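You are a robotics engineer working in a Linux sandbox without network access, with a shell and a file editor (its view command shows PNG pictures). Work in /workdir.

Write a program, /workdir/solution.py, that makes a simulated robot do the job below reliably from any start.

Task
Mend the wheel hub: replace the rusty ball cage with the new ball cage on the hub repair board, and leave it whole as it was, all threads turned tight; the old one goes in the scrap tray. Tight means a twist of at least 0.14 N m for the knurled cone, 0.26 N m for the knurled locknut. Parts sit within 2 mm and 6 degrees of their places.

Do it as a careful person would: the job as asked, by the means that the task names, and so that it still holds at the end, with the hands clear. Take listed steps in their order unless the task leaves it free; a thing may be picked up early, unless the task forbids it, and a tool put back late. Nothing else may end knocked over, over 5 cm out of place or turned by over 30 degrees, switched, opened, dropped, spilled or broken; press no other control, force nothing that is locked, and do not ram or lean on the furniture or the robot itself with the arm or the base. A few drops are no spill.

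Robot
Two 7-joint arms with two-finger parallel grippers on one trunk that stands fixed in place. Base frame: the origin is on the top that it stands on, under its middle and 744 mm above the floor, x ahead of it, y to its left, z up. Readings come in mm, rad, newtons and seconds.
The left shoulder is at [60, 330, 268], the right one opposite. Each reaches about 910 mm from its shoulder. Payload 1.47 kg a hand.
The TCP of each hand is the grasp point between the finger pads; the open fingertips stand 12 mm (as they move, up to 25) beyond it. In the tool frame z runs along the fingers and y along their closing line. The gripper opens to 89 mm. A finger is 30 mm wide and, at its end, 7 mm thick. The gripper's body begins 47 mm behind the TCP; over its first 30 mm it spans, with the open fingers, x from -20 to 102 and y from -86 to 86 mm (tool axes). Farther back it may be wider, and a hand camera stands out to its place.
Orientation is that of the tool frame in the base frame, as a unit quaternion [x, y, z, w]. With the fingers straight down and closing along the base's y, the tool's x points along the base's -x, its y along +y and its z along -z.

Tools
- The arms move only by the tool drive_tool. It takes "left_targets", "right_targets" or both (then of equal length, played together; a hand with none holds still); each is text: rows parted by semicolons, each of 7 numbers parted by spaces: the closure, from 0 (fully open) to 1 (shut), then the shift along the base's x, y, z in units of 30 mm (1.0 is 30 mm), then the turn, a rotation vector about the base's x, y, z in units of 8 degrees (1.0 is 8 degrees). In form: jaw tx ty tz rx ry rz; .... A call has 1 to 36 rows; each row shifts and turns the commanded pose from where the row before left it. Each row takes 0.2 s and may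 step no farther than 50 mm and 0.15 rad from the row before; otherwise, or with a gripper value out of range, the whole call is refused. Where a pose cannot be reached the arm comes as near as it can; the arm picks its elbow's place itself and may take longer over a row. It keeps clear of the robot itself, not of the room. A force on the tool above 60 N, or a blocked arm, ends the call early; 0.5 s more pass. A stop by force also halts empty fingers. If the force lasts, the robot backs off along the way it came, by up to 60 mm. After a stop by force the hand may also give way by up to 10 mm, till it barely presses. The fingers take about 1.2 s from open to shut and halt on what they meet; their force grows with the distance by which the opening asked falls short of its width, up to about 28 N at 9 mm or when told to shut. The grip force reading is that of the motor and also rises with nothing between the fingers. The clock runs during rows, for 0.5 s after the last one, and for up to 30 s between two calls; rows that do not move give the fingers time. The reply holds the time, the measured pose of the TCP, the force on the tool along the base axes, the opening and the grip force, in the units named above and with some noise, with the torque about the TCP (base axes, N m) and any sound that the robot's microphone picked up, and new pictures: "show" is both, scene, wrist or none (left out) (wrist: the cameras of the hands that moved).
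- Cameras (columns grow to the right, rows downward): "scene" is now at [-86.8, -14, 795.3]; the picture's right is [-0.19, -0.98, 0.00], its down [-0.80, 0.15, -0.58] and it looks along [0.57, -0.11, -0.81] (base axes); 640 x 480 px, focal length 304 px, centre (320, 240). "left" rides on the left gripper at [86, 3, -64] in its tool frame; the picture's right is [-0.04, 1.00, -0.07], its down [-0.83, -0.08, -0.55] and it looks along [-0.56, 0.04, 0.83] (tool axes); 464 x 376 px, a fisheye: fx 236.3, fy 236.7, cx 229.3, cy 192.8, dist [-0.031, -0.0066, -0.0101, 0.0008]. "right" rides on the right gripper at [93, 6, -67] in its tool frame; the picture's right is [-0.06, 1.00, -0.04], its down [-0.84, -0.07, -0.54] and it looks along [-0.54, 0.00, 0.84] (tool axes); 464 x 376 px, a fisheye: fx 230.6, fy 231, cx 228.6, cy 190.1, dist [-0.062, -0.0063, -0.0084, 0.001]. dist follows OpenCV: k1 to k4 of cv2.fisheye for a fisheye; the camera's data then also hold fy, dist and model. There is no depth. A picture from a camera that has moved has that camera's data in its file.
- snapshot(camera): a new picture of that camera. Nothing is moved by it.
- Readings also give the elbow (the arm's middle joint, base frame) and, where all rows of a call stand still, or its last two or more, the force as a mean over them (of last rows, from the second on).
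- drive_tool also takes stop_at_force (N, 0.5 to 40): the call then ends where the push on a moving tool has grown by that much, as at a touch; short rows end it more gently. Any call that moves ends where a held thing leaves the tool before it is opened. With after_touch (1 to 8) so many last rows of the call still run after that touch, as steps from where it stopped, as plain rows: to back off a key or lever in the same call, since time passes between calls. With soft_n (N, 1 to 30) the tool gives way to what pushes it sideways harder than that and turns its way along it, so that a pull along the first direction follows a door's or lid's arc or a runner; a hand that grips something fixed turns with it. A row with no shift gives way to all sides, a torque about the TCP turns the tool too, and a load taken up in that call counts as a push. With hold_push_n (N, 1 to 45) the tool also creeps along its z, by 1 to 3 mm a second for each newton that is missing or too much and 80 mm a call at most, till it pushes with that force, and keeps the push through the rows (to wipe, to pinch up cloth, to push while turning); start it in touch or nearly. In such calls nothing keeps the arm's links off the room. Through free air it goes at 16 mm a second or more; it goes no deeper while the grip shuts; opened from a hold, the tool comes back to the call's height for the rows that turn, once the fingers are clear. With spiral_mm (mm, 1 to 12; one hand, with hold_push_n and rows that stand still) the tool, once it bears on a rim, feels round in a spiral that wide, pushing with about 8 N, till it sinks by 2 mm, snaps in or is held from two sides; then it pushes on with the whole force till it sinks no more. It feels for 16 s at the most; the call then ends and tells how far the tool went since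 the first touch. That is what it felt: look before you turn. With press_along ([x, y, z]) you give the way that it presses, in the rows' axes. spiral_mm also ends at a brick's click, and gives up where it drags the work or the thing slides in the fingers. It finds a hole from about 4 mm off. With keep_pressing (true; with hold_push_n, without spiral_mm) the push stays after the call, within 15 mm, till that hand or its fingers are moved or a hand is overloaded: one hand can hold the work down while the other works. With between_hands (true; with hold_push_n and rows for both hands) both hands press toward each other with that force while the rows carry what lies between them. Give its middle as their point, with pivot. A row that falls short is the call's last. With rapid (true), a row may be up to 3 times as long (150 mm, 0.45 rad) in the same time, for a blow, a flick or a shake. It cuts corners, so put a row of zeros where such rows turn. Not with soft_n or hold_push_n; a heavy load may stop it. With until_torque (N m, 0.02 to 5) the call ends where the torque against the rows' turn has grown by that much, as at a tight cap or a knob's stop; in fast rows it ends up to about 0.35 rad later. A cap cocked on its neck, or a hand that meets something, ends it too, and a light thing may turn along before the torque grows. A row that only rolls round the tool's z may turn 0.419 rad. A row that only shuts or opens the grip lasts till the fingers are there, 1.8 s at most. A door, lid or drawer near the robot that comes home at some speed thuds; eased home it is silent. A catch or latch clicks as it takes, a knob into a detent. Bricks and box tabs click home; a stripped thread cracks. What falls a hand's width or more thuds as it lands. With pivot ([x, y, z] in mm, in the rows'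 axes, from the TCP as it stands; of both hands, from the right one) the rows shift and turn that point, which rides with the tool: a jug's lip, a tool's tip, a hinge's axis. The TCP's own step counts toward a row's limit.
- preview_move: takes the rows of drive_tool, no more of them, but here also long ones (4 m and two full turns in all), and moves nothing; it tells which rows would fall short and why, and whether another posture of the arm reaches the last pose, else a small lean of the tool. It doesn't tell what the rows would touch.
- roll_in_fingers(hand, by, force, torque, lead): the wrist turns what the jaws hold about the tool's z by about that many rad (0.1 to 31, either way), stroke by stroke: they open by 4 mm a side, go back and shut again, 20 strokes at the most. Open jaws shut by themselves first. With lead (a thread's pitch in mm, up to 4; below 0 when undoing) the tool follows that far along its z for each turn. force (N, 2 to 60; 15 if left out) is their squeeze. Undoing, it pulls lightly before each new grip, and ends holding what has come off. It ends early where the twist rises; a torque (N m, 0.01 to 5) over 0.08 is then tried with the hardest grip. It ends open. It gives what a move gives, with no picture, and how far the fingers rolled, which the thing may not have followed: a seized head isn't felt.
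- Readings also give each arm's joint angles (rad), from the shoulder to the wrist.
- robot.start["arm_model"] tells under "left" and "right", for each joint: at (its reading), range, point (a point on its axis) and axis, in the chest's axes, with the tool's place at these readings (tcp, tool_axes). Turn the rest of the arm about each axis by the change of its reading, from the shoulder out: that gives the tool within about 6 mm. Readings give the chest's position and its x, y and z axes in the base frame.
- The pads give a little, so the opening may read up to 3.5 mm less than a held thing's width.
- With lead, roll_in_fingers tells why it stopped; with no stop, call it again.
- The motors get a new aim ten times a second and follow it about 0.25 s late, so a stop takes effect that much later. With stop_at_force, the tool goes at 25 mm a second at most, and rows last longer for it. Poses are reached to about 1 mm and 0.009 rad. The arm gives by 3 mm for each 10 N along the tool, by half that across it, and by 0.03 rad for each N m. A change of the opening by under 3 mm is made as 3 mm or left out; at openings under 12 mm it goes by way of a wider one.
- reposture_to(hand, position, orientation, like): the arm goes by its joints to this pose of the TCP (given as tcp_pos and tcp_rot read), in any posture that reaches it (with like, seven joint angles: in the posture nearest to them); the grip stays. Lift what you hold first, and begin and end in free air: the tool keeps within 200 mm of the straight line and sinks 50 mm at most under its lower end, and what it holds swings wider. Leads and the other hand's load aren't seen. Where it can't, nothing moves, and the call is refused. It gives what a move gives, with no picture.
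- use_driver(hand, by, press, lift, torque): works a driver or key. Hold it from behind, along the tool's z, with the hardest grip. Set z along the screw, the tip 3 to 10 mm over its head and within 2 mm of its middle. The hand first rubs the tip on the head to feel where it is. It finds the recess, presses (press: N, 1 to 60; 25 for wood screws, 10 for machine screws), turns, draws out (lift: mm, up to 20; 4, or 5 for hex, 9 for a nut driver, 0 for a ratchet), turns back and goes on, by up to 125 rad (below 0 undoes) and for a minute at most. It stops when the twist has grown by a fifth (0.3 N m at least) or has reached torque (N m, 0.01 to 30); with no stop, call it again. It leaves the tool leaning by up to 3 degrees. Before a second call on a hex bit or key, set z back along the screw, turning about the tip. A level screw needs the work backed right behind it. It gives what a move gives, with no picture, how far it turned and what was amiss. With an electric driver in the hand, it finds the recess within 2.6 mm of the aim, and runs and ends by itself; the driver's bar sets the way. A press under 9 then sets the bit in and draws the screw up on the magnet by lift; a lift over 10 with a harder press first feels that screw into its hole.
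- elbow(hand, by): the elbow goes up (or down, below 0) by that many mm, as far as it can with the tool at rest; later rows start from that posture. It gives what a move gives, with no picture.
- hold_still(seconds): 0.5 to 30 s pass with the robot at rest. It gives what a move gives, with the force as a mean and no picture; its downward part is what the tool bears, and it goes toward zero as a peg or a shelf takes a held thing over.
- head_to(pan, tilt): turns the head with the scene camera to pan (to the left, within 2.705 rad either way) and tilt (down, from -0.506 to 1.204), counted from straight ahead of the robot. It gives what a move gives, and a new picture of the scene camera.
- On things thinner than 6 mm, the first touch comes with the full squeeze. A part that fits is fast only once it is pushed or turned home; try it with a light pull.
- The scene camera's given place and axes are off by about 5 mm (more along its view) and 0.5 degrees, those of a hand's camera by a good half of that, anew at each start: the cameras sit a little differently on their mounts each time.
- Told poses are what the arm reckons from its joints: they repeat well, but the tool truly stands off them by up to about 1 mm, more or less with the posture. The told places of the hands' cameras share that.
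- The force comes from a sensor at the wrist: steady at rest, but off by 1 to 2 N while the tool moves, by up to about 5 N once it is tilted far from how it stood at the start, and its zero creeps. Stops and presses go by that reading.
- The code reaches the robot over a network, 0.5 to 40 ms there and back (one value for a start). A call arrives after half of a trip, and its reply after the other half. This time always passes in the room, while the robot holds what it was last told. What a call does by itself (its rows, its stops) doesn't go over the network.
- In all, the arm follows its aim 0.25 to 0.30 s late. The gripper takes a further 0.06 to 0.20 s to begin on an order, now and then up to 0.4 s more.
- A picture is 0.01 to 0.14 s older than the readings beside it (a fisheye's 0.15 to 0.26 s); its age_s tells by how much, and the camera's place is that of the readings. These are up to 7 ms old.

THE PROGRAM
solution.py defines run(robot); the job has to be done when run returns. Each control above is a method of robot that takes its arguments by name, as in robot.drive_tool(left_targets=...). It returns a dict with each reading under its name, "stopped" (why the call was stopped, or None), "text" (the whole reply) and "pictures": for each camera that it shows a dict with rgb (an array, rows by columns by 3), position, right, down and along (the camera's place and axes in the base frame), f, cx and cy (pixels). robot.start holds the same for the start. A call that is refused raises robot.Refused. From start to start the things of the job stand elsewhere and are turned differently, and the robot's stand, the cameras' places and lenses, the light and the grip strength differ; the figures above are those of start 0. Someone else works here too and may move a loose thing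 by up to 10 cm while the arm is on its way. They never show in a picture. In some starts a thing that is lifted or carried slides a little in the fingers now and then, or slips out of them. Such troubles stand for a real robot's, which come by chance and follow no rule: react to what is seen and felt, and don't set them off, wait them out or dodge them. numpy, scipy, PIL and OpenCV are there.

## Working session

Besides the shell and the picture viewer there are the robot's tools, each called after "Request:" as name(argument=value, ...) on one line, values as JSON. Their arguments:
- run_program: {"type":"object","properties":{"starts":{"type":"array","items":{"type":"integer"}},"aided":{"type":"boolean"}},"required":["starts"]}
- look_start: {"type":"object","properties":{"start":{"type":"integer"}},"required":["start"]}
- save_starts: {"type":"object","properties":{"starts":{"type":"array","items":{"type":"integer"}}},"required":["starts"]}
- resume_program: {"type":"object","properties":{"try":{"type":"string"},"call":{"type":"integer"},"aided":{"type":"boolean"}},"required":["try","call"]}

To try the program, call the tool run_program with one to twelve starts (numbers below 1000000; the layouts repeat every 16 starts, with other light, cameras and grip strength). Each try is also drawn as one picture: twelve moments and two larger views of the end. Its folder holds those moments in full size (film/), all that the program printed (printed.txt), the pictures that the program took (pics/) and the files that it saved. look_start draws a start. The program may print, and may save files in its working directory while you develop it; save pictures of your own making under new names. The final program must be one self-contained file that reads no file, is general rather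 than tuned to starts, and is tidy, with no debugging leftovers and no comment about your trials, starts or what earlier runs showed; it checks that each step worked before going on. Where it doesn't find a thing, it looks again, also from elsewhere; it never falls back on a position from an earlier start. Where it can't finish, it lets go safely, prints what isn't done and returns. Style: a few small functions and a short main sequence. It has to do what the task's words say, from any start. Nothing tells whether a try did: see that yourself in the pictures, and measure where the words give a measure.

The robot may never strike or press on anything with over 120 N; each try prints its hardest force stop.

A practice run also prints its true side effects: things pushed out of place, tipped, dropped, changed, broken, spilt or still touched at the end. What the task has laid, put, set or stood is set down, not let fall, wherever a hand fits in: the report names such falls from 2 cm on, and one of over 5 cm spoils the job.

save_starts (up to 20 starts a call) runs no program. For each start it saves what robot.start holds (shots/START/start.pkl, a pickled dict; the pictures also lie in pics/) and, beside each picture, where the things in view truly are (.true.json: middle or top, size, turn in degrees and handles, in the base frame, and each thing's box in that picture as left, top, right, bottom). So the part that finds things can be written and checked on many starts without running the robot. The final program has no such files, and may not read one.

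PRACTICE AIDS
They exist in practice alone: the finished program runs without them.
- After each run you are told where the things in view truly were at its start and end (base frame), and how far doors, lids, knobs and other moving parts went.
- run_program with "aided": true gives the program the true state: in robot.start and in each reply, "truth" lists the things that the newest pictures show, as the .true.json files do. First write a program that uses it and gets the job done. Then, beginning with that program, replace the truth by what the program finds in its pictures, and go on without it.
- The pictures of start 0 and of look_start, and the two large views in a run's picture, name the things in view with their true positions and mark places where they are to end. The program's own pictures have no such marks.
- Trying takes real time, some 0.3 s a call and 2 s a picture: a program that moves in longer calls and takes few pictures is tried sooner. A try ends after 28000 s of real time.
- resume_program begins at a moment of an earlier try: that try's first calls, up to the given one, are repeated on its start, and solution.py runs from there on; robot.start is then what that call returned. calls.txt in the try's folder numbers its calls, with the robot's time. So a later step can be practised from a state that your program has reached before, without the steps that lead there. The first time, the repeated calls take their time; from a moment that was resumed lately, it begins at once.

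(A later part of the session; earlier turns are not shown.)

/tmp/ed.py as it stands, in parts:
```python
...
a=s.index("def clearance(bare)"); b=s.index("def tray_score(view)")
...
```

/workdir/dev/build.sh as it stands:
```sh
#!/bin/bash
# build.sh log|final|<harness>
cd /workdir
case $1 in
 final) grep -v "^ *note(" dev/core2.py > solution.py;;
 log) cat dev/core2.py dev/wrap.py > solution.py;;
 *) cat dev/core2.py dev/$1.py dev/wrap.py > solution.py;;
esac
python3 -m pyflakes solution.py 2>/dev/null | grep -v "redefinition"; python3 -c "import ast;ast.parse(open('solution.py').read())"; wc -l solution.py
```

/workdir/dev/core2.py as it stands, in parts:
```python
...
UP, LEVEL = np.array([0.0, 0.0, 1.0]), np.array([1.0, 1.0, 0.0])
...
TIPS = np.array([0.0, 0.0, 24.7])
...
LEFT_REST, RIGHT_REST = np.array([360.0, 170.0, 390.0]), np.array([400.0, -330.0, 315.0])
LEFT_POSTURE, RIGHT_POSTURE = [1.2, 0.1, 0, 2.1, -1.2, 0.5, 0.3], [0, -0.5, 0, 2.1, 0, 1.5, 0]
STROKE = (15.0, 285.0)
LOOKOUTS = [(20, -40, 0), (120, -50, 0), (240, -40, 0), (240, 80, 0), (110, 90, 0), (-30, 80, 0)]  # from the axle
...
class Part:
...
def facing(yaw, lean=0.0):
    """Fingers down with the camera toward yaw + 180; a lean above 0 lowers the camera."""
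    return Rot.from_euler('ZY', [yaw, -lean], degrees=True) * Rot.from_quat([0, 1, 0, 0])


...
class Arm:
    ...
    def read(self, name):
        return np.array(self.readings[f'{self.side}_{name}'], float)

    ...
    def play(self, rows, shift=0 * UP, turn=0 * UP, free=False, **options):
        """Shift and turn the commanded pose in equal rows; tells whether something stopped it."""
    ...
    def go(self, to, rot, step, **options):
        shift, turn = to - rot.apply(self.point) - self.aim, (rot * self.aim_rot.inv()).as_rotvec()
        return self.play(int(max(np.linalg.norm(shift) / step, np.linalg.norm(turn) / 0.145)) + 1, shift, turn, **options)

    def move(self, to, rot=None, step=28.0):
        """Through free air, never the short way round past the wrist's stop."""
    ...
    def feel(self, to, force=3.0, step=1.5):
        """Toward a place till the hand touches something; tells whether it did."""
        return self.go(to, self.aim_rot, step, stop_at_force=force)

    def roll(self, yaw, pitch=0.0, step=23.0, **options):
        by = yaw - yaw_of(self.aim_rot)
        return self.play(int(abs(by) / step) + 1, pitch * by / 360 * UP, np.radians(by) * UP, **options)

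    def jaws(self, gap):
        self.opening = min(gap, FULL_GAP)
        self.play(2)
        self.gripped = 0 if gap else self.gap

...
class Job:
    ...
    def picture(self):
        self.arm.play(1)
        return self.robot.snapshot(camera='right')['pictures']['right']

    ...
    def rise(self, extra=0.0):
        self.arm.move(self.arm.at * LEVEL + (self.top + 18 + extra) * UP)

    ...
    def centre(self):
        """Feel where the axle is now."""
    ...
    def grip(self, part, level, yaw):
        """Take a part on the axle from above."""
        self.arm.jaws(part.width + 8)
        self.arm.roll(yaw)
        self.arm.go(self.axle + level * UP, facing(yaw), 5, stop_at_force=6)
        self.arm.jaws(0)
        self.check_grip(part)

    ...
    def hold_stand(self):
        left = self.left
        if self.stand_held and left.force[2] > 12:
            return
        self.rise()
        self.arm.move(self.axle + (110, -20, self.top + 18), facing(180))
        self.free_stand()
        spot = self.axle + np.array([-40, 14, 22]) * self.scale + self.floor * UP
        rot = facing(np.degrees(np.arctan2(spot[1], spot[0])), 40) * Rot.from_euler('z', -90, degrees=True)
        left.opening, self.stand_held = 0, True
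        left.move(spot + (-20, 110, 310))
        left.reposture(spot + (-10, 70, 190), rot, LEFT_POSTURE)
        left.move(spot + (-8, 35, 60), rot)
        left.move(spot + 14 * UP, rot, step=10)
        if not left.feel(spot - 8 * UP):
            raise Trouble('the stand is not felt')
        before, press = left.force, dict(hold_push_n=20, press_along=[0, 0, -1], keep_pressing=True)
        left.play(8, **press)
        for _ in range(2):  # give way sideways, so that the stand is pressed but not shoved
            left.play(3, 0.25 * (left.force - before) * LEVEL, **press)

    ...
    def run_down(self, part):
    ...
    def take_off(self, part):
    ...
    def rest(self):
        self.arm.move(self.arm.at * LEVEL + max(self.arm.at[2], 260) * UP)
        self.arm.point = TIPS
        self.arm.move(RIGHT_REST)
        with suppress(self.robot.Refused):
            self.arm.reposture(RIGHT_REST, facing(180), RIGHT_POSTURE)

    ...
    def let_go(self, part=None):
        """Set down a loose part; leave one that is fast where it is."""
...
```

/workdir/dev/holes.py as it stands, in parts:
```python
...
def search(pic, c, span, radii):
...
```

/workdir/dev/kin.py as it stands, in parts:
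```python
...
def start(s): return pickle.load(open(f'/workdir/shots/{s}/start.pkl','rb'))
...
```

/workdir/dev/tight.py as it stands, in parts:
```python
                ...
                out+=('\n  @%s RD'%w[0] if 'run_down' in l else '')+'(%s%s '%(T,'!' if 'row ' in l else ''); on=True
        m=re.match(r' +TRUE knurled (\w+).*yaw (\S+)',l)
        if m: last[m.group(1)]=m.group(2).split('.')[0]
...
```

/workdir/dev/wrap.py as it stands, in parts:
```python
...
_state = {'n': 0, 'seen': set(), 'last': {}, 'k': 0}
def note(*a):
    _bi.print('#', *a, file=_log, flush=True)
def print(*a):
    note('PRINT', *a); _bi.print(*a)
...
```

```bash
cd /workdir && cat > dev/undo.py <<'E'
import sys,re
for r in sys.argv[1:]:
    out='';on=False;last={};k=0
    for l in open(f'/workdir/runs/{r}/log.txt'):
        if l[0].isdigit():
            if on: out+='c%s n%s) '%(last.get('cone'),last.get('locknut')); on=False
            if 'unscrew>roll' in l and k<7:
                if not k: out+='@%s c%s n%s st%s '%(l.split()[0],last.get('cone'),last.get('locknut'),last.get('stand'))
                k+=1
                T=re.search(r' T(\S+)',l).group(1); R=re.search(r' R([-0-9]+)',l).group(1)
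                out+='(%d T%s%s '%(int(R)%360,T,'!' if 'row ' in l else ''); on=True
        m=re.match(r' +TRUE (?:knurled|axle) (\w+).*yaw (\S+)',l)
        if m: last[m.group(1)]=int(float(m.group(2)))%360
    print(r,out)
E
python3 dev/undo.py 022_start{33,41,35,44} 018_start19 018_start28 021_start9 021_start1; grep -A12 "^# RES yaw" runs/012_start18/log.txt | head -0; grep "twist" runs/012_start18/log.txt | awk '{print $5,$7}' | sed -E 's/,[^ ]*//' | tr '\n' ' '
```

```text
022_start33 @91 c347 n347 st347 (15 T0.13! c347 n347) (285 T-0.03 c347 n257) (286 T-0.04 c347 n167) (285 T-0.03 c347 n78) (286 T-0.03 c347 n348) (285 T-0.02 c347 n259) (285 T-0.03 c347 n170) 
022_start41 @91 c9 n9 st9 (15 T0.17! c9 n9) (285 T-0.02 c9 n277) (286 T0.02 c9 n187) (286 T0.02 c10 n97) (286 T-0.02 c10 n6) (285 T-0.02 c10 n276) (285 T-0.02 c10 n186) 
022_start35 @91 c110 n15 st15 (16 T0.15! c111 n16) (285 T-0.25 c18 n283) (17 T0.21! c20 n286) (285 T-0.23 c285 n192) (17 T0.15! c287 n194) (285 T-0.08 c193 n101) (285 T-0.03 c102 n10) 
022_start44 @91 c74 n356 st356 (286 T-0.05 c343 n265) (285 T-0.07 c252 n175) (285 T-0.06 c161 n84) (45 T0.04! c191 n115) (285 T-0.04 c69 n354) (286 T-0.05 c337 n263) (285 T-0.03 c163 n172) 
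018_start19 @68 c110 n15 st15 (16 T0.23! c102 n7) (285 T-0.23 c345 n250) (18 T0.21! c352 n258) (285 T-0.24 c253 n159) (16 T0.15! c259 n166) (285 T-0.24 c162 n69) (15 T0.18! c167 n74) 
018_start28 @68 c74 n356 st356 (285 T-0.01 c343 n265) (78 T0.07! c46 n329) (285 T-0.07 c251 n175) (23 T0.06! c259 n182) (286 T-0.08 c160 n84) (285 T0.03 c23 n354) (285 T-0.02 c23 n263) 
021_start9 @85 c9 n9 st9 (16 T0.36! c9 n9) (285 T0.01 c9 n276) (285 T0.03 c9 n186) (286 T-0.03 c9 n95) (285 T-0.03 c9 n6) (285 T-0.02 c9 n276) (285 T-0.02 c9 n185) 
021_start1 @85 c347 n347 st347 (16 T0.11! c347 n348) (286 T0.01 c347 n255) (286 T-0.01 c347 n164) (285 T-0.02 c347 n74) (285 T0.01 c347 n344) (286 T-0.03 c347 n254) (286 T-0.03 c347 n164) 
R-179.3 T-0.35 R-177.9 T-0.37 R-176.4 T-0.32 R-175.1 T-0.36 R-173.5 T-0.35 R-172 T-0.33 R-170.6 T-0.35 R-169 T-0.36 R-167.6 T-0.27 R-166.1 T-0.35 R-164.3 T-0.33 R-162.8 T-0.33 R-161.4 T-0.36 R-159.9 T-0.33 R-160 T0.34 R-161.4 T0.36 R-163.1 T0.35 R-164.7 T0.34 R-165.9 T0.32 R-167.4 T0.35 R-169 T0.33 R-170.5 T0.34 R-171.9 T0.37 R-173.5 T0.37 R-175.1 T0.31 R-176.6 T0.34 R-178.1 T0.37 R-179.5 T0.37 R179 T0.36 R177.6 T0.33 R175.9 T0.34 R174.3 T0.37 R173.1 T0.34 R171.4 T0.32 R170 T0.34 R168.6 T0.36 R167.1 T0.32 R165.5 T0.33 R163.9 T0.36 R162.4 T0.37 R161 T0.37 R159.6 T0.37 R158.1 T0.37 R156.5 T0.38 
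```

```bash
cd /workdir && cat > dev/x_base.py <<'E'

def quick(robot):
    job = Job(robot); arm = job.arm; left = job.left
    T = {t['name']: t for t in robot.start['truth']}
    st = T['axle stand']; job.axle = np.array([*st['centre'][:2], 0.]); job.floor, job.top = st['foot_top_z']; k = job.scale = st['size'][2] / 152
    job.parts = job.nut, job.spacer, job.cone = [Part(n, w * k, h * k, job.floor + s * k, o * k, t) for n, w, h, s, o, t in (
        ('locknut', 24.1, 8.0, 138.6, -2.0, 0.26), ('spacer', 18.0, 8.0, 130.6, 0.4, 0), ('cone', 25.0, 14.2, 116.4, 5.8, 0.14))]
    left.move(left.at * LEVEL + LEFT_REST[2] * UP); left.move(LEFT_REST)
    job.rest(); job.hold_stand(); job.centre()
    def yaws():
        job.picture(); return ' '.join('%s%d' % (t['name'].split()[1][:2], t['yaw'] % 360) for t in _state['truth'] if 'knurled' in t['name'] or 'axle s' in t['name'])
    def twist(way, n, by=2.5):
        out = []
        for i in range(n):
            arm.play(1, 0 * UP, way * np.radians(by) * UP); out.append(round(-way * arm.read('torque')[2] * 100))
        return ' '.join(map(str, out))
    return job, arm, yaws, twist
E
cat dev/x_base.py > dev/x_jam.py; cat >> dev/x_jam.py <<'E'

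def run(robot):
    job, arm, yaws, twist = quick(robot)
    nut, cone = job.nut, job.cone
    note('RES start', yaws())
    job.grip(cone, cone.seat + cone.hold + 1, 240)
    note('RES cone cw', arm.gap, twist(-1, 14), yaws())
    arm.roll(30, step=6); note('RES cone stroke', arm.read('torque')[2], arm.gap, yaws())
    for i in range(3):
        job.grip(nut, nut.seat + nut.hold, 60); note('RES nut ccw', twist(1, 6, 5), yaws())
        arm.roll(240, step=8); note('RES nut stroke', arm.read('torque')[2], arm.gap, yaws())
        job.grip(cone, cone.seat + cone.hold + 1, 240)
        arm.roll(60, step=8); note('RES cone stroke', arm.read('torque')[2], arm.gap, yaws())
    # one pad on the nut: friction ratio
    job.grip(nut, nut.seat + nut.hold, 180); arm.jaws(nut.width + 8); f0 = arm.force
    arm.feel(arm.at + (0, 8, 0), force=4, step=1)
    arm.play(2, np.array([0, 0.8, 0]))
    out = []
    for i in range(5):
        arm.play(2, 0.8 * UP); out.append(np.round(arm.force - f0, 1))
    note('RES pad', *out, arm.gap)
    arm.play(3, np.array([0, -4., 0])); job.rise(); job.let_go()
E
dev/build.sh x_jam
```

```text
931 solution.py
```

Request:
run_program(starts=[34,50], aided=true)

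```text
start 34: the program ran to its end; ended at 174 s after 139 calls; force stops 0; side effects: none; picture: runs/023_start34/film.png
truly, at the start (base frame, mm): ball cage middle [539.0, -265.0, 26.0], turned -11.0 degrees; hub shell middle [350.0, -249.0, 90.0], turned 15.0 degrees; ball cage middle [350.0, -249.0, 122.0], turned 15.0 degrees; knurled cone middle [350.0, -249.0, 127.0], turned -162.0 degrees; knurled locknut middle [350.0, -249.0, 145.0], turned 15.0 degrees; overhaul scrap top [562.0, -347.0, 16.0], turned 166.0 degrees; wheel hub leaflet middle [287.0, 103.0, 127.0], turned -15.0 degrees; scrap tray middle [562.0, -347.0, 25.0], turned 166.0 degrees; axle stand middle [350.0, -249.0, 83.0], turned 15.0 degrees; hub repair board middle [395.0, -218.0, 24.0], turned 0.0 degrees
truly, at the end (base frame, mm): ball cage middle [539.0, -265.0, 26.0], turned -11.0 degrees; hub shell middle [351.0, -250.0, 90.0], turned 16.0 degrees; knurled cone middle [351.0, -250.0, 127.0], turned -166.0 degrees; knurled locknut middle [351.0, -250.0, 145.0], turned 17.0 degrees; overhaul scrap top [562.0, -347.0, 16.0], turned 166.0 degrees; axle stand middle [351.0, -250.0, 83.0], turned 16.0 degrees; wheel hub leaflet middle [287.0, 103.0, 127.0], turned -15.0 degrees; hub repair board middle [395.0, -219.0, 24.0], turned 0.0 degrees; scrap tray middle [562.0, -347.0, 25.0], turned 166.0 degrees

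start 50: the program ran to its end; ended at 177 s after 139 calls; force stops 0; side effects: none; picture: runs/023_start50/film.png
truly, at the start (base frame, mm): ball cage middle [539.0, -265.0, 26.0], turned -11.0 degrees; hub shell middle [350.0, -249.0, 90.0], turned 15.0 degrees; ball cage middle [350.0, -249.0, 122.0], turned 15.0 degrees; knurled cone middle [350.0, -249.0, 127.0], turned -162.0 degrees; knurled locknut middle [350.0, -249.0, 145.0], turned 15.0 degrees; overhaul scrap top [562.0, -347.0, 16.0], turned 166.0 degrees; wheel hub leaflet middle [287.0, 103.0, 127.0], turned -15.0 degrees; axle stand middle [350.0, -249.0, 83.0], turned 15.0 degrees; hub repair board middle [395.0, -218.0, 24.0], turned 0.0 degrees; scrap tray middle [562.0, -347.0, 25.0], turned 166.0 degrees
truly, at the end (base frame, mm): ball cage middle [539.0, -265.0, 26.0], turned -11.0 degrees; hub shell middle [351.0, -249.0, 90.0], turned 15.0 degrees; ball cage middle [351.0, -249.0, 122.0], turned 14.0 degrees; knurled cone middle [351.0, -249.0, 127.0], turned 100.0 degrees; knurled locknut middle [351.0, -249.0, 145.0], turned -75.0 degrees; overhaul scrap top [562.0, -347.0, 16.0], turned 166.0 degrees; axle stand middle [351.0, -249.0, 83.0], turned 16.0 degrees; wheel hub leaflet middle [287.0, 103.0, 127.0], turned -15.0 degrees; hub repair board middle [395.0, -219.0, 24.0], turned 0.0 degrees; scrap tray middle [562.0, -347.0, 25.0], turned 166.0 degrees
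```

```bash
cd /workdir && grep -h "RES\|PRINT" runs/023_start*/log.txt | cut -c1-220
```

```text
# RES start sp16 co198 lo16 st16
# RES cone cw 23.1 14 13 11 16 19 22 22 21 16 20 16 22 24 28 sp15 co198 lo16 st15
# RES cone stroke 0.15 23.1 sp14 co197 lo15 st15
# RES nut ccw 16 14 19 24 18 16 sp14 co197 lo16 st16
# RES nut stroke -0.19 22.4 sp14 co197 lo16 st16
# RES cone stroke 0.14 23.1 sp13 co196 lo16 st16
# RES nut ccw 15 10 21 21 22 15 sp13 co196 lo16 st16
# RES nut stroke -0.19 22.4 sp13 co196 lo17 st16
# RES cone stroke 0.15 23.1 sp12 co195 lo16 st16
# RES nut ccw 16 13 15 23 16 16 sp12 co195 lo17 st16
# RES nut stroke -0.2 22.4 sp12 co195 lo17 st16
# RES cone stroke 0.15 23.1 sp12 co194 lo17 st16
# RES pad [ 0.5 -2.4 -0.9] [ 1.  -4.1 -1.8] [ 0.5 -3.7 -2.3] [ 0.3 -3.6 -2.1] [ 0.3 -3.6 -1.9] 31.6
# RES start sp15 co198 lo16 st16
# RES cone cw 23.0 20 14 19 23 29 25 32 23 22 23 21 24 30 35 sp14 co197 lo15 st15
# RES cone stroke 0.26 22.6 sp288 co110 lo290 st15
# RES nut ccw 23 17 15 24 26 17 sp288 co110 lo290 st15
# RES nut stroke -0.27 21.8 sp289 co112 lo292 st16
# RES cone stroke 0.25 23.0 sp282 co105 lo286 st16
# RES nut ccw 21 18 23 26 22 19 sp282 co105 lo286 st16
# RES nut stroke -0.25 22.2 sp282 co105 lo287 st16
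# RES cone stroke 0.26 23.0 sp280 co102 lo285 st16
# RES nut ccw 19 18 20 23 22 21 sp280 co102 lo286 st16
# RES nut stroke -0.23 22.2 sp280 co102 lo286 st16
# RES cone stroke 0.29 23.0 sp278 co100 lo285 st16
# RES pad [ 0.4 -4.3  0.2] [-0.2 -3.5 -1.3] [ 1.1 -4.3 -2.5] [ 0.1 -3.4 -2.3] [ 0.3 -2.9 -2.1] 31.6
```

```bash
cd /workdir && for s in 39 35 42 33; do grep -B3 -A5 "tighten>roll" runs/022_start$s/log.txt | grep -v "^--\|TIGHT\|PIC\|stand\|shell\|cage\|tray\|spacer\|rise" | sed -E 's/ [a-z_>]*>([a-z_]+>[a-z_]+) [^ ]+/ \1/; s/ R([-0-9.]+)[^ ]*/ R\1/; s/: the torque grew.*//; s/TRUE knurled //; s/ tilt.*//; s/ F[^ ]+//; s/ +/ /g; s/ [-0-9]+ [-0-9]+ [0-9]+ yaw//' | tr '\n' '|' | sed 's/|\([0-9]\)/\n\1/g'; echo; done
```

```text
509 782s grip>roll R-74.9 T0.01 g34/0.1 
510 784s tighten>grip R-75 T0.01 g34/0.1 saf=6 
511 785s grip>jaws R-75 T0.02 g26.5/28.1 
512 786s tighten>roll R-82.7 T-0.16 g26.5/27.6 until_torque=0.2 row 3| cone 95.0
513 788s tighten>jaws R-82.1 T0.01 g34.3/0.1 
515 790s rest>move 350.1,-202.8,284.7 R-82.1 T0 g34.3/0.1 
649 1013s grip>roll R-74.8 T0 g33.7/0.1 
650 1014s tighten>grip R-75.1 T0.01 g33.7/0.1 saf=6 
651 1016s grip>jaws R-75.1 T0.03 g25.2/28.1 
652 1018s tighten>roll R-92.6 T-0.24 g25.2/27.2 until_torque=0.36 row 5| locknut 85.0
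653 1019s tighten>jaws R-92.1 T0 g33.3/0 |
421 626s grip>roll R-74.7 T0 g32.7/0.1 
422 627s tighten>grip R-75 T0.01 g32.7/0.1 saf=6 
423 628s grip>jaws R-75 T0.02 g24.8/27.9 
424 635s tighten>roll R-177.8 T-0.2 g24.8/27.3 until_torque=0.2 row 27| cone -148.0
425 636s tighten>jaws R-177.3 T0 g32.7/0 
553 843s grip>roll R-74.6 T0.01 g31.7/0 
554 844s tighten>grip R-74.8 T0.02 g31.7/0 saf=6 
555 845s grip>jaws R-74.8 T0.01 g24.1/27.8 
556 848s tighten>roll R-94.4 T-0.24 g24.1/28.3 until_torque=0.36 row 6| locknut 80.0
557 849s tighten>jaws R-93.8 T0.02 g31.7/0.2 
559 852s let_go>jaws 330.9,-211.7,204.8 R-93.8 T0.01 g39.6/0.1 |
519 791s grip>roll R-75 T0.01 g31.2/0.1 
520 792s tighten>grip R-75.3 T0.01 g31.2/0 saf=6 
521 794s grip>jaws R-75.3 T0.01 g23.2/27.4 
522 795s tighten>roll R-82.6 T-0.18 g23.2/28.5 until_torque=0.2 row 3| cone 132.0
523 796s tighten>jaws R-82 T0.01 g31.2/0.1 
525 799s rest>move 331.7,-214.1,284.4 R-82.1 T0 g31.2/0 
656 1030s grip>roll R-74.8 T0 g30/0.1 
657 1031s tighten>grip R-74.8 T0 g30/0.1 saf=6 
658 1032s grip>jaws R-74.8 T0.04 g22.4/28.2 
659 1036s tighten>roll R-109.2 T-0.15 g22.4/28.3 until_torque=0.36 row 10| locknut 153.0
660 1038s tighten>jaws R-108.7 T0.01 g31.2/0.1 |
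515 791s grip>roll R-74.7 T0 g30.7/0 
516 792s tighten>grip R-75 T0 g30.7/0 saf=6 
517 793s grip>jaws R-74.9 T-0.05 g23.1/27.8 
518 795s tighten>roll R-93 T-0.05 g23.1/28.1 until_torque=0.2 row 6| cone 74.0
519 796s tighten>jaws R-92.9 T0 g31.4/0.1 
521 799s rest>move 320.7,-240,285.1 R-92.9 T0 g31.4/0.2 
657 1036s grip>roll R-74.8 T-0.01 g30.4/0 
658 1038s tighten>grip R-74.8 T-0.01 g30.4/0.2 saf=6 
659 1039s grip>jaws R-74.8 T-0.02 g22.1/27.5 
660 1042s tighten>roll R-95.7 T-0.26 g22.1/27.9 until_torque=0.36 row 6| locknut 116.0
661 1043s tighten>jaws R-94.9 T-0.01 g31.4/0 
663 1045s let_go>jaws 321.9,-240.4,193.6 R-94.9 T-0.01 g39.3/0 |
```

```bash
cd /workdir && cat dev/x_base.py > dev/x_seat.py; cat >> dev/x_seat.py <<'E'

def run(robot):
    job, arm, yaws, twist = quick(robot)
    nut, cone = job.nut, job.cone
    def grip(): job.grip(nut, nut.seat + nut.hold, 180)
    note('RES start', yaws())
    grip(); note('RES loosen', twist(1, 14, 1.5), yaws())
    grip(); note('RES tighten', twist(-1, 16, 1.5), yaws())
    grip(); note('RES loosen', twist(1, 14, 1.5), yaws())
    grip(); s = arm.roll(100, step=4, until_torque=0.364); note('RES stop', s, arm.read('torque')[2], yaws())
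    grip(); note('RES regrip', yaws()); note('RES loosen', twist(1, 14, 1.5), yaws())
    grip()
    for i in range(30):
        arm.play(1, 0 * UP, -np.radians(1) * UP)
        if arm.read('torque')[2] > 0.17: break
    out = [yaws()]
    for i in range(12):
        arm.play(25); t = arm.read('torque')[2]; out.append(round(t * 100))
        if t < 0.17: arm.play(1, 0 * UP, -np.radians(0.5) * UP); out.append('>%d' % round(arm.read('torque')[2] * 100))
    note('RES hold', *out, yaws())
    note('RES loosen', twist(1, 14, 1.5), yaws())
    arm.jaws(35); job.rise(); job.let_go()
E
dev/build.sh x_seat
```

```text
931 solution.py
```

Request:
run_program(starts=[9,33], aided=true)

```text
start 9: the program ran to its end; ended at 232 s after 186 calls; force stops 0; side effects: overhaul locknut was turned back after it was tightened; picture: runs/024_start9/film.png
truly, at the start (base frame, mm): ball cage middle [539.0, -189.0, 22.0], turned 7.0 degrees; hub shell middle [342.0, -173.0, 93.0], turned 9.0 degrees; knurled cone middle [342.0, -173.0, 134.0], turned 9.0 degrees; knurled locknut middle [342.0, -173.0, 153.0], turned 9.0 degrees; overhaul scrap top [522.0, -84.0, 13.0], turned 121.0 degrees; wheel hub leaflet middle [316.0, 143.0, 121.0], turned 20.0 degrees; axle stand middle [342.0, -173.0, 86.0], turned 9.0 degrees; scrap tray middle [522.0, -84.0, 23.0], turned 121.0 degrees; hub repair board middle [403.0, -162.0, 20.0], turned 7.0 degrees
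truly, at the end (base frame, mm): ball cage middle [540.0, -190.0, 22.0], turned 7.0 degrees; hub shell middle [342.0, -174.0, 93.0], turned 9.0 degrees; knurled cone middle [342.0, -174.0, 134.0], turned 9.0 degrees; knurled locknut middle [342.0, -174.0, 153.0], turned 36.0 degrees; overhaul scrap top [523.0, -84.0, 13.0], turned 121.0 degrees; wheel hub leaflet middle [316.0, 143.0, 121.0], turned 20.0 degrees; axle stand middle [342.0, -174.0, 86.0], turned 9.0 degrees; hub repair board middle [404.0, -163.0, 20.0], turned 7.0 degrees; scrap tray middle [523.0, -84.0, 23.0], turned 121.0 degrees

start 33: the program ran to its end; ended at 231 s after 181 calls; force stops 0; side effects: overhaul locknut was turned back after it was tightened; picture: runs/024_start33/film.png
truly, at the start (base frame, mm): ball cage middle [508.0, -258.0, 22.0], turned 173.0 degrees; hub shell middle [320.0, -238.0, 86.0], turned -13.0 degrees; ball cage middle [320.0, -238.0, 119.0], turned -13.0 degrees; knurled cone middle [320.0, -238.0, 124.0], turned -13.0 degrees; knurled locknut middle [320.0, -238.0, 142.0], turned -13.0 degrees; overhaul scrap top [495.0, -128.0, 12.0], turned -177.0 degrees; wheel hub leaflet middle [319.0, 87.0, 126.0], turned 4.0 degrees; scrap tray middle [495.0, -128.0, 22.0], turned -177.0 degrees; axle stand middle [320.0, -238.0, 80.0], turned -13.0 degrees; hub repair board middle [369.0, -217.0, 20.0], turned 1.0 degrees
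truly, at the end (base frame, mm): ball cage middle [508.0, -259.0, 22.0], turned 173.0 degrees; hub shell middle [321.0, -239.0, 86.0], turned -13.0 degrees; ball cage middle [321.0, -239.0, 119.0], turned -13.0 degrees; knurled cone middle [321.0, -239.0, 124.0], turned -13.0 degrees; knurled locknut middle [321.0, -239.0, 142.0], turned 3.0 degrees; overhaul scrap top [495.0, -129.0, 12.0], turned -177.0 degrees; axle stand middle [321.0, -239.0, 80.0], turned -13.0 degrees; wheel hub leaflet middle [319.0, 87.0, 126.0], turned 4.0 degrees; hub repair board middle [369.0, -218.0, 20.0], turned 1.0 degrees; scrap tray middle [495.0, -129.0, 22.0], turned -177.0 degrees
```

```bash
cd /workdir && grep -h "RES\|PRINT" runs/024_start9/log.txt runs/024_start33/log.txt | cut -c1-220
```

```text
# RES start sp9 co9 lo9 st9
# RES loosen 19 29 20 20 14 18 16 15 13 6 9 7 5 1 sp9 co9 lo30 st9
# RES tighten 3 7 8 2 13 15 12 16 16 14 20 24 33 28 35 35 sp9 co9 lo7 st9
# RES loosen 32 8 16 24 24 23 9 11 17 14 11 10 6 4 sp9 co10 lo28 st9
# RES stop True -0.34 sp9 co10 lo7 st9
# RES regrip sp9 co10 lo7 st9
# RES loosen 21 32 29 24 21 13 17 15 17 10 12 8 7 5 sp9 co10 lo28 st9
# RES hold sp9 co10 lo19 st9 1 >16 4 >11 1 >17 0 >22 2 >17 3 >19 3 >20 5 >20 8 >14 15 >14 10 >20 4 >22 sp9 co9 lo15 st9
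# RES loosen 22 0 17 15 -10 12 8 6 5 4 2 0 2 2 sp9 co9 lo36 st9
# RES start sp347 co347 lo347 st347
# RES loosen 14 14 14 14 10 9 7 6 7 7 5 5 5 5 sp347 co347 lo7 st347
# RES tighten 5 6 5 6 9 7 7 7 8 14 9 15 2 19 20 18 sp347 co347 lo345 st347
# RES loosen 17 10 17 15 10 13 8 11 7 6 6 6 5 6 sp347 co347 lo5 st347
# RES stop True -0.26 sp347 co347 lo332 st347
# RES regrip sp347 co347 lo332 st347
# RES loosen 25 29 25 21 25 18 18 17 19 15 12 12 13 6 sp347 co347 lo353 st347
# RES hold sp347 co347 lo349 st347 -1 >15 1 >13 7 >13 2 >15 6 >14 1 >16 -4 >17 4 >7 -5 >17 10 >11 6 >9 9 >8 sp346 co347 lo343 st347
# RES loosen 8 19 12 12 11 11 13 10 12 9 8 5 6 7 sp347 co347 lo3 st347
```

```bash
cd /workdir && cat dev/x_base.py > dev/x_seat.py; cat >> dev/x_seat.py <<'E'

def run(robot):
    job, arm, yaws, twist = quick(robot)
    nut, cone = job.nut, job.cone
    def grip(p, yaw=180): job.grip(p, p.seat + p.hold, yaw)
    def ramp(p):
        job.run_down(p); grip(p, 150); arm.roll(180, step=4); note('RES', p.name, yaws(), twist(-1, 26, 2), yaws())
    def over(p, n):
        out = []
        for i in range(n):
            grip(p, 285); arm.roll(150, step=4); t = arm.read('torque')[2]; arm.roll(15, step=4)
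            out.append('%s:%d/%d' % ([w[2:] for w in yaws().split() if w[:2] == p.name[:2]][0], t * 100, arm.read('torque')[2] * 100))
        note('RES over', *out)
    if abs(job.axle[1] + 249) < 4:
        out = []
        for i in range(36):
            grip(nut, 15); arm.roll(285, step=4)
            y = {w[:2]: int(w[2:]) for w in yaws().split()}; out.append('%d(%d)' % (y['lo'], (y['co'] - y['lo']) % 360))
            if sum((int(b.split('(')[0]) - int(a.split('(')[0])) % 360 for a, b in zip(out, out[1:])) > 700: break
        note('RES jam', *out)
    elif abs(job.axle[1] + 173) < 4 or abs(job.axle[1] + 238) < 4:
        ramp(nut); over(nut, 20)
    else:
        ramp(nut); arm.jaws(35); job.rise()
        job.take_off(nut); job.rest(); job.take_off(job.spacer); job.rest(); job.centre()
        ramp(cone); over(cone, 14)
    arm.jaws(35); job.rise(); job.let_go()
E
dev/build.sh x_seat
```

```text
936 solution.py
```

Request:
run_program(starts=[2,34,9,33,37,39,42], aided=true)

```text
start 2: the program ran to its end; ended at 875 s after 324 calls; force stops 0; side effects: overhaul locknut was turned back after it was tightened; picture: runs/025_start2/film.png
truly, at the start (base frame, mm): ball cage middle [539.0, -265.0, 26.0], turned -11.0 degrees; hub shell middle [350.0, -249.0, 90.0], turned 15.0 degrees; ball cage middle [350.0, -249.0, 122.0], turned 15.0 degrees; axle spacer middle [350.0, -249.0, 138.0], turned 15.0 degrees; knurled cone middle [350.0, -249.0, 127.0], turned -162.0 degrees; knurled locknut middle [350.0, -249.0, 145.0], turned 15.0 degrees; overhaul scrap top [562.0, -347.0, 16.0], turned 166.0 degrees; wheel hub leaflet middle [287.0, 103.0, 127.0], turned -15.0 degrees; scrap tray middle [562.0, -347.0, 25.0], turned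 166.0 degrees; axle stand middle [350.0, -249.0, 83.0], turned 15.0 degrees; hub repair board middle [395.0, -218.0, 24.0], turned 0.0 degrees
truly, at the end (base frame, mm): ball cage middle [539.0, -265.0, 26.0], turned -11.0 degrees; hub shell middle [351.0, -248.0, 90.0], turned 20.0 degrees; knurled cone middle [351.0, -248.0, 127.0], turned -158.0 degrees; knurled locknut middle [351.0, -248.0, 145.0], turned 42.0 degrees; overhaul scrap top [562.0, -347.0, 16.0], turned 166.0 degrees; axle stand middle [351.0, -248.0, 83.0], turned 20.0 degrees; wheel hub leaflet middle [287.0, 103.0, 127.0], turned -15.0 degrees; hub repair board middle [395.0, -219.0, 24.0], turned 0.0 degrees; scrap tray middle [562.0, -347.0, 25.0], turned 166.0 degrees

start 34: the program ran to its end; ended at 883 s after 324 calls; force stops 0; side effects: overhaul locknut was turned back after it was tightened; picture: runs/025_start34/film.png
truly, at the start (base frame, mm): ball cage middle [539.0, -265.0, 26.0], turned -11.0 degrees; hub shell middle [350.0, -249.0, 90.0], turned 15.0 degrees; ball cage middle [350.0, -249.0, 122.0], turned 15.0 degrees; knurled cone middle [350.0, -249.0, 127.0], turned -162.0 degrees; knurled locknut middle [350.0, -249.0, 145.0], turned 15.0 degrees; overhaul scrap top [562.0, -347.0, 16.0], turned 166.0 degrees; wheel hub leaflet middle [287.0, 103.0, 127.0], turned -15.0 degrees; scrap tray middle [562.0, -347.0, 25.0], turned 166.0 degrees; axle stand middle [350.0, -249.0, 83.0], turned 15.0 degrees; hub repair board middle [395.0, -218.0, 24.0], turned 0.0 degrees
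truly, at the end (base frame, mm): ball cage middle [539.0, -265.0, 26.0], turned -11.0 degrees; hub shell middle [351.0, -248.0, 90.0], turned 20.0 degrees; knurled cone middle [351.0, -249.0, 127.0], turned -144.0 degrees; knurled locknut middle [351.0, -249.0, 145.0], turned 75.0 degrees; overhaul scrap top [562.0, -347.0, 16.0], turned 166.0 degrees; axle stand middle [351.0, -249.0, 83.0], turned 20.0 degrees; wheel hub leaflet middle [287.0, 103.0, 127.0], turned -15.0 degrees; hub repair board middle [395.0, -219.0, 24.0], turned 0.0 degrees; scrap tray middle [562.0, -347.0, 25.0], turned 166.0 degrees

start 9: the program ran to its end; ended at 142 s after 93 calls; force stops 0; side effects: overhaul axle is still touched; picture: runs/025_start9/film.png
truly, at the start (base frame, mm): ball cage middle [539.0, -189.0, 22.0], turned 7.0 degrees; hub shell middle [342.0, -173.0, 93.0], turned 9.0 degrees; knurled cone middle [342.0, -173.0, 134.0], turned 9.0 degrees; knurled locknut middle [342.0, -173.0, 153.0], turned 9.0 degrees; overhaul scrap top [522.0, -84.0, 13.0], turned 121.0 degrees; wheel hub leaflet middle [316.0, 143.0, 121.0], turned 20.0 degrees; axle stand middle [342.0, -173.0, 86.0], turned 9.0 degrees; scrap tray middle [522.0, -84.0, 23.0], turned 121.0 degrees; hub repair board middle [403.0, -162.0, 20.0], turned 7.0 degrees
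truly, at the end (base frame, mm): ball cage middle [539.0, -190.0, 22.0], turned 7.0 degrees; hub shell middle [344.0, -169.0, 93.0], turned 12.0 degrees; ball cage middle [344.0, -169.0, 128.0], turned 12.0 degrees; axle spacer middle [344.0, -169.0, 145.0], turned 12.0 degrees; knurled cone middle [344.0, -169.0, 134.0], turned 12.0 degrees; knurled locknut middle [344.0, -169.0, 153.0], turned -13.0 degrees; overhaul scrap top [522.0, -84.0, 13.0], turned 121.0 degrees; axle stand middle [344.0, -169.0, 86.0], turned 12.0 degrees; hub repair board middle [403.0, -163.0, 20.0], turned 7.0 degrees; scrap tray middle [522.0, -84.0, 23.0], turned 121.0 degrees; wheel hub leaflet middle [316.0, 143.0, 121.0], turned 20.0 degrees
ouble(f'the fingers do not get hold of the {part.name}')
<run_path>.Trouble: the fingers do not get hold of the locknut

start 33: the program ran to its end; ended at 310 s after 158 calls; force stops 0; side effects: overhaul axle is still touched; overhaul locknut is still touched; picture: runs/025_start33/film.png
truly, at the start (base frame, mm): ball cage middle [508.0, -258.0, 22.0], turned 173.0 degrees; hub shell middle [320.0, -238.0, 86.0], turned -13.0 degrees; ball cage middle [320.0, -238.0, 119.0], turned -13.0 degrees; knurled cone middle [320.0, -238.0, 124.0], turned -13.0 degrees; knurled locknut middle [320.0, -238.0, 142.0], turned -13.0 degrees; overhaul scrap top [495.0, -128.0, 12.0], turned -177.0 degrees; wheel hub leaflet middle [319.0, 87.0, 126.0], turned 4.0 degrees; scrap tray middle [495.0, -128.0, 22.0], turned -177.0 degrees; axle stand middle [320.0, -238.0, 80.0], turned -13.0 degrees; hub repair board middle [369.0, -217.0, 20.0], turned 1.0 degrees
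truly, at the end (base frame, mm): ball cage middle [506.0, -259.0, 22.0], turned 173.0 degrees; hub shell middle [322.0, -259.0, 86.0], turned -32.0 degrees; ball cage middle [322.0, -259.0, 119.0], turned -33.0 degrees; axle spacer middle [322.0, -259.0, 134.0], turned -34.0 degrees; knurled cone middle [322.0, -259.0, 124.0], turned -33.0 degrees; knurled locknut middle [322.0, -259.0, 142.0], turned -90.0 degrees; overhaul scrap top [493.0, -129.0, 12.0], turned -177.0 degrees; axle stand middle [322.0, -259.0, 80.0], turned -31.0 degrees; hub repair board middle [368.0, -217.0, 20.0], turned 1.0 degrees; scrap tray middle [493.0, -129.0, 22.0], turned -177.0 degrees; wheel hub leaflet middle [319.0, 87.0, 126.0], turned 4.0 degrees
ouble(f'the fingers do not get hold of the {part.name}')
<run_path>.Trouble: the fingers do not get hold of the locknut

start 37: the program ran to its end; ended at 224 s after 154 calls; force stops 0; side effects: overhaul axle is still touched; overhaul locknut is still touched; picture: runs/025_start37/film.png
truly, at the start (base frame, mm): ball cage middle [520.0, -218.0, 22.0], turned 6.0 degrees; hub shell middle [335.0, -230.0, 91.0], turned 4.0 degrees; ball cage middle [335.0, -230.0, 125.0], turned 4.0 degrees; axle spacer middle [335.0, -230.0, 142.0], turned 4.0 degrees; knurled cone middle [335.0, -230.0, 131.0], turned 4.0 degrees; knurled locknut middle [335.0, -230.0, 150.0], turned -151.0 degrees; overhaul scrap top [451.0, -136.0, 13.0], turned -142.0 degrees; wheel hub leaflet middle [361.0, 131.0, 137.0], turned -2.0 degrees; axle stand middle [335.0, -230.0, 84.0], turned 4.0 degrees; scrap tray middle [451.0, -136.0, 22.0], turned -142.0 degrees; hub repair board middle [385.0, -195.0, 20.0], turned 8.0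 degrees
truly, at the end (base frame, mm): ball cage middle [521.0, -219.0, 22.0], turned 6.0 degrees; hub shell middle [336.0, -231.0, 91.0], turned 4.0 degrees; ball cage middle [336.0, -231.0, 125.0], turned 4.0 degrees; axle spacer middle [336.0, -231.0, 141.0], turned 1.0 degrees; knurled cone middle [336.0, -231.0, 131.0], turned 1.0 degrees; knurled locknut middle [333.0, -231.0, 185.0], turned 165.0 degrees; overhaul scrap top [452.0, -136.0, 13.0], turned -142.0 degrees; axle stand middle [336.0, -231.0, 84.0], turned 4.0 degrees; hub repair board middle [386.0, -195.0, 20.0], turned 8.0 degrees; scrap tray middle [452.0, -136.0, 22.0], turned -142.0 degrees; wheel hub leaflet middle [361.0, 131.0, 137.0], turned -2.0 degrees
 None else spot
                                       ^^^^^^^^^^
AttributeError: 'Job' object has no attribute 'shell'

start 39: the program ran to its end; ended at 238 s after 159 calls; force stops 0; side effects: overhaul axle is still touched; overhaul locknut is still touched; picture: runs/025_start39/film.png
truly, at the start (base frame, mm): ball cage middle [564.0, -197.0, 20.0], turned 5.0 degrees; hub shell middle [351.0, -202.0, 94.0], turned -7.0 degrees; ball cage middle [351.0, -202.0, 130.0], turned -7.0 degrees; knurled cone middle [351.0, -202.0, 136.0], turned -7.0 degrees; knurled locknut middle [351.0, -202.0, 157.0], turned 75.0 degrees; overhaul scrap top [550.0, -111.0, 10.0], turned 34.0 degrees; wheel hub leaflet middle [389.0, 134.0, 119.0], turned 19.0 degrees; scrap tray middle [550.0, -111.0, 21.0], turned 34.0 degrees; hub repair board middle [425.0, -165.0, 18.0], turned 5.0 degrees; axle stand middle [351.0, -202.0, 86.0], turned -7.0 degrees
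truly, at the end (base frame, mm): ball cage middle [564.0, -198.0, 20.0], turned 5.0 degrees; hub shell middle [351.0, -203.0, 94.0], turned -7.0 degrees; ball cage middle [351.0, -203.0, 130.0], turned -8.0 degrees; axle spacer middle [351.0, -203.0, 147.0], turned -11.0 degrees; knurled cone middle [351.0, -203.0, 136.0], turned -10.0 degrees; knurled locknut middle [350.0, -203.0, 196.0], turned 150.0 degrees; overhaul scrap top [550.0, -112.0, 10.0], turned 34.0 degrees; axle stand middle [351.0, -203.0, 86.0], turned -7.0 degrees; hub repair board middle [425.0, -166.0, 18.0], turned 5.0 degrees; scrap tray middle [550.0, -112.0, 21.0], turned 34.0 degrees; wheel hub leaflet middle [389.0, 134.0, 119.0], turned 19.0 degrees
 None else spot
                                       ^^^^^^^^^^
AttributeError: 'Job' object has no attribute 'shell'

start 42: the program ran to its end; ended at 226 s after 153 calls; force stops 0; side effects: overhaul axle is still touched; overhaul locknut is still touched; picture: runs/025_start42/film.png
truly, at the start (base frame, mm): ball cage middle [565.0, -239.0, 15.0], turned -9.0 degrees; hub shell middle [332.0, -214.0, 80.0], turned -4.0 degrees; ball cage middle [332.0, -214.0, 112.0], turned -4.0 degrees; knurled cone middle [332.0, -214.0, 117.0], turned -4.0 degrees; knurled locknut middle [332.0, -214.0, 136.0], turned 146.0 degrees; overhaul scrap top [555.0, -306.0, 6.0], turned -8.0 degrees; wheel hub leaflet middle [311.0, 60.0, 114.0], turned -3.0 degrees; axle stand middle [332.0, -214.0, 73.0], turned -4.0 degrees; hub repair board middle [427.0, -195.0, 13.0], turned 0.0 degrees; scrap tray middle [555.0, -306.0, 15.0], turned -8.0 degrees
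truly, at the end (base frame, mm): ball cage middle [565.0, -239.0, 15.0], turned -9.0 degrees; hub shell middle [333.0, -215.0, 80.0], turned -4.0 degrees; ball cage middle [333.0, -215.0, 112.0], turned -4.0 degrees; axle spacer middle [333.0, -215.0, 128.0], turned -4.0 degrees; knurled cone middle [333.0, -215.0, 117.0], turned -4.0 degrees; knurled locknut middle [334.0, -212.0, 172.0], turned -106.0 degrees; overhaul scrap top [555.0, -307.0, 6.0], turned -8.0 degrees; axle stand middle [333.0, -215.0, 73.0], turned -4.0 degrees; hub repair board middle [428.0, -195.0, 13.0], turned 0.0 degrees; wheel hub leaflet middle [311.0, 60.0, 114.0], turned -3.0 degrees; scrap tray middle [555.0, -307.0, 15.0], turned -8.0 degrees
 None else spot
                                       ^^^^^^^^^^
AttributeError: 'Job' object has no attribute 'shell'
```

```bash
cd /workdir && for s in 2 34 9 33 37 39 42; do echo == $s; grep -h "RES\|PRINT\|sound\|crack" runs/025_start$s/log.txt | sed -E 's/ s[pt][0-9]+//g' | cut -c1-420 | head -8; done
```

```text
== 2
# RES jam 16(183) 17(182) 18(181) 18(181) 19(180) 20(179) 21(178) 21(178) 22(178) 23(177) 24(176) 25(175) 26(174) 26(174) 27(174) 28(173) 29(172) 29(172) 30(171) 31(170) 31(170) 32(169) 33(168) 34(167) 34(167) 35(166) 36(166) 37(165) 37(165) 38(164) 39(163) 39(163) 40(162) 41(161) 42(160) 42(160)
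== 34
# RES jam 17(182) 18(181) 19(180) 20(179) 22(177) 23(176) 24(175) 25(174) 27(173) 28(172) 29(171) 30(170) 32(168) 33(167) 34(166) 35(165) 37(164) 38(163) 39(162) 41(160) 42(159) 43(158) 44(157) 46(155) 47(154) 48(154) 49(153) 51(151) 52(150) 54(148) 55(148) 57(146) 60(145) 66(143) 69(143) 75(141)
== 9
# RES locknut co9 lo34 2 3 3 8 9 13 11 18 24 21 25 32 37 39 42 40 44 40 49 48 45 40 41 39 32 32 co9 lo357
# PRINT ouble(f'the fingers do not get hold of the {part.name}')
== 33
# RES locknut co347 lo15 -2 -3 1 5 5 5 6 7 6 9 8 14 14 17 18 21 21 18 24 26 32 26 34 33 34 33 co346 lo326
# PRINT ouble(f'the fingers do not get hold of the {part.name}')
== 37
# RES locknut co4 lo50 2 1 2 0 2 2 1 -2 1 1 1 0 2 5 8 6 9 14 16 20 20 21 21 21 15 33 co1 lo359
# PRINT  None else spot
== 39
# RES locknut co352 lo34 -1 1 -1 -2 1 1 1 2 2 1 2 0 4 3 9 1 4 17 20 7 17 32 34 35 30 45 co349 lo344
# PRINT  None else spot
== 42
# RES locknut co356 lo42 2 3 4 3 3 3 2 3 2 1 3 3 5 8 11 7 9 15 17 17 24 19 27 30 25 24 co356 lo354
# PRINT  None else spot
```

```bash
cd /workdir && sed -i 's/dict(hold_push_n=20, press_along/dict(hold_push_n=HOLD_DOWN, press_along/; s/^STROKE = (15.0, 285.0)/STROKE, HOLD_DOWN = (15.0, 285.0), 32.0/' dev/core2.py && sed -i 's/    left.move(left.at \* LEVEL + LEFT_REST/    job.shell = None\n    left.move(left.at * LEVEL + LEFT_REST/' dev/x_base.py && cat dev/x_base.py > dev/x_seat.py; cat >> dev/x_seat.py <<'E'

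HOLD_DOWN = 42.0
def run(robot):
    job, arm, yaws, twist = quick(robot)
    nut, cone = job.nut, job.cone
    def grip(p, yaw=180): job.grip(p, p.seat + p.hold, yaw)
    def ramp(p):
        job.run_down(p); grip(p, 150); arm.roll(165, step=4); note('RES', p.name, yaws(), twist(-1, 24, 2.5), yaws())
    def about(way, n, by=2.5):
        out = []
        for i in range(n):
            turn = Rot.from_euler('z', way * by, degrees=True); r = (arm.aim - job.axle) * LEVEL
            arm.play(1, turn.apply(r) - r, turn.as_rotvec())
            f = arm.force - f0; t = arm.read('torque')[2] + np.cross(arm.read('tcp_pos') - job.axle, f)[2] / 1000
            out.append('%d/%d' % (round(-way * t * 100), np.linalg.norm(f)))
            if np.linalg.norm(f) > 30: break
        return ' '.join(out) + ' g%g' % arm.gap
    if abs(job.axle[1] + 202) < 2:
        job.take_off(nut); job.rest(); job.take_off(job.spacer); job.rest(); job.centre()
        ramp(cone); out = []
        for i in range(5):
            job.centre(); grip(cone, 285); arm.roll(15, step=4); out.append(yaws())
        note('RES over', *out)
    else:
        way = 1 if abs(job.axle[1] + 249) < 4 else -1
        if way < 0: ramp(nut)
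        arm.jaws(35); job.centre(); f0 = arm.force
        grip(nut); note('RES plain', about(way, 12), yaws())
        mid = job.axle + (nut.seat + nut.height / 2) * UP
        arm.jaws(35); arm.point = TIPS - 6 * UP; arm.move(mid, facing(180)); arm.jaws(0); t0 = arm.read('torque'); out = []
        for i in range(5):
            arm.go(mid, facing(180, -2 * (i + 1)), 5); f = arm.force - f0
            out.append(round(100 * (arm.read('torque') - t0 + np.cross(arm.read('tcp_pos') - mid, f) / 1000)[1]))
        t0 = arm.read('torque'); f = arm.force; arm.jaws(35)
        note('RES torsion', *out, 'released', (arm.read('torque') - t0 + np.cross(arm.read('tcp_pos') - mid, arm.force - f) / 1000)[1].round(2))
        for tilt in (18, 26):
            arm.jaws(35); arm.point = TIPS - 4 * UP
            rot = facing(180 - way * 15) * Rot.from_euler('x', tilt, degrees=True)
            arm.move(mid + 30 * UP); arm.move(mid - rot.apply(25 * UP), rot); arm.move(mid, rot, 5); f0 = arm.force; arm.jaws(0)
            note('RES tilt', tilt, arm.gap, about(way, 12), yaws()); arm.jaws(35); arm.move(mid - arm.rot.apply(25 * UP))
        for d in (1, 3.5, 6, 8):
            arm.point = TIPS; job.centre(); f0 = arm.force
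            arm.point = TIPS + (15 + d, 0, -6); arm.move(mid, facing(180 - way * 15), 5); arm.jaws(0)
            note('RES wedge', d, arm.gap, about(way, 12), yaws()); arm.jaws(35)
        arm.point = TIPS
    arm.jaws(35); job.rise(); job.let_go()
E
dev/build.sh x_seat
```

```text
956 solution.py
```

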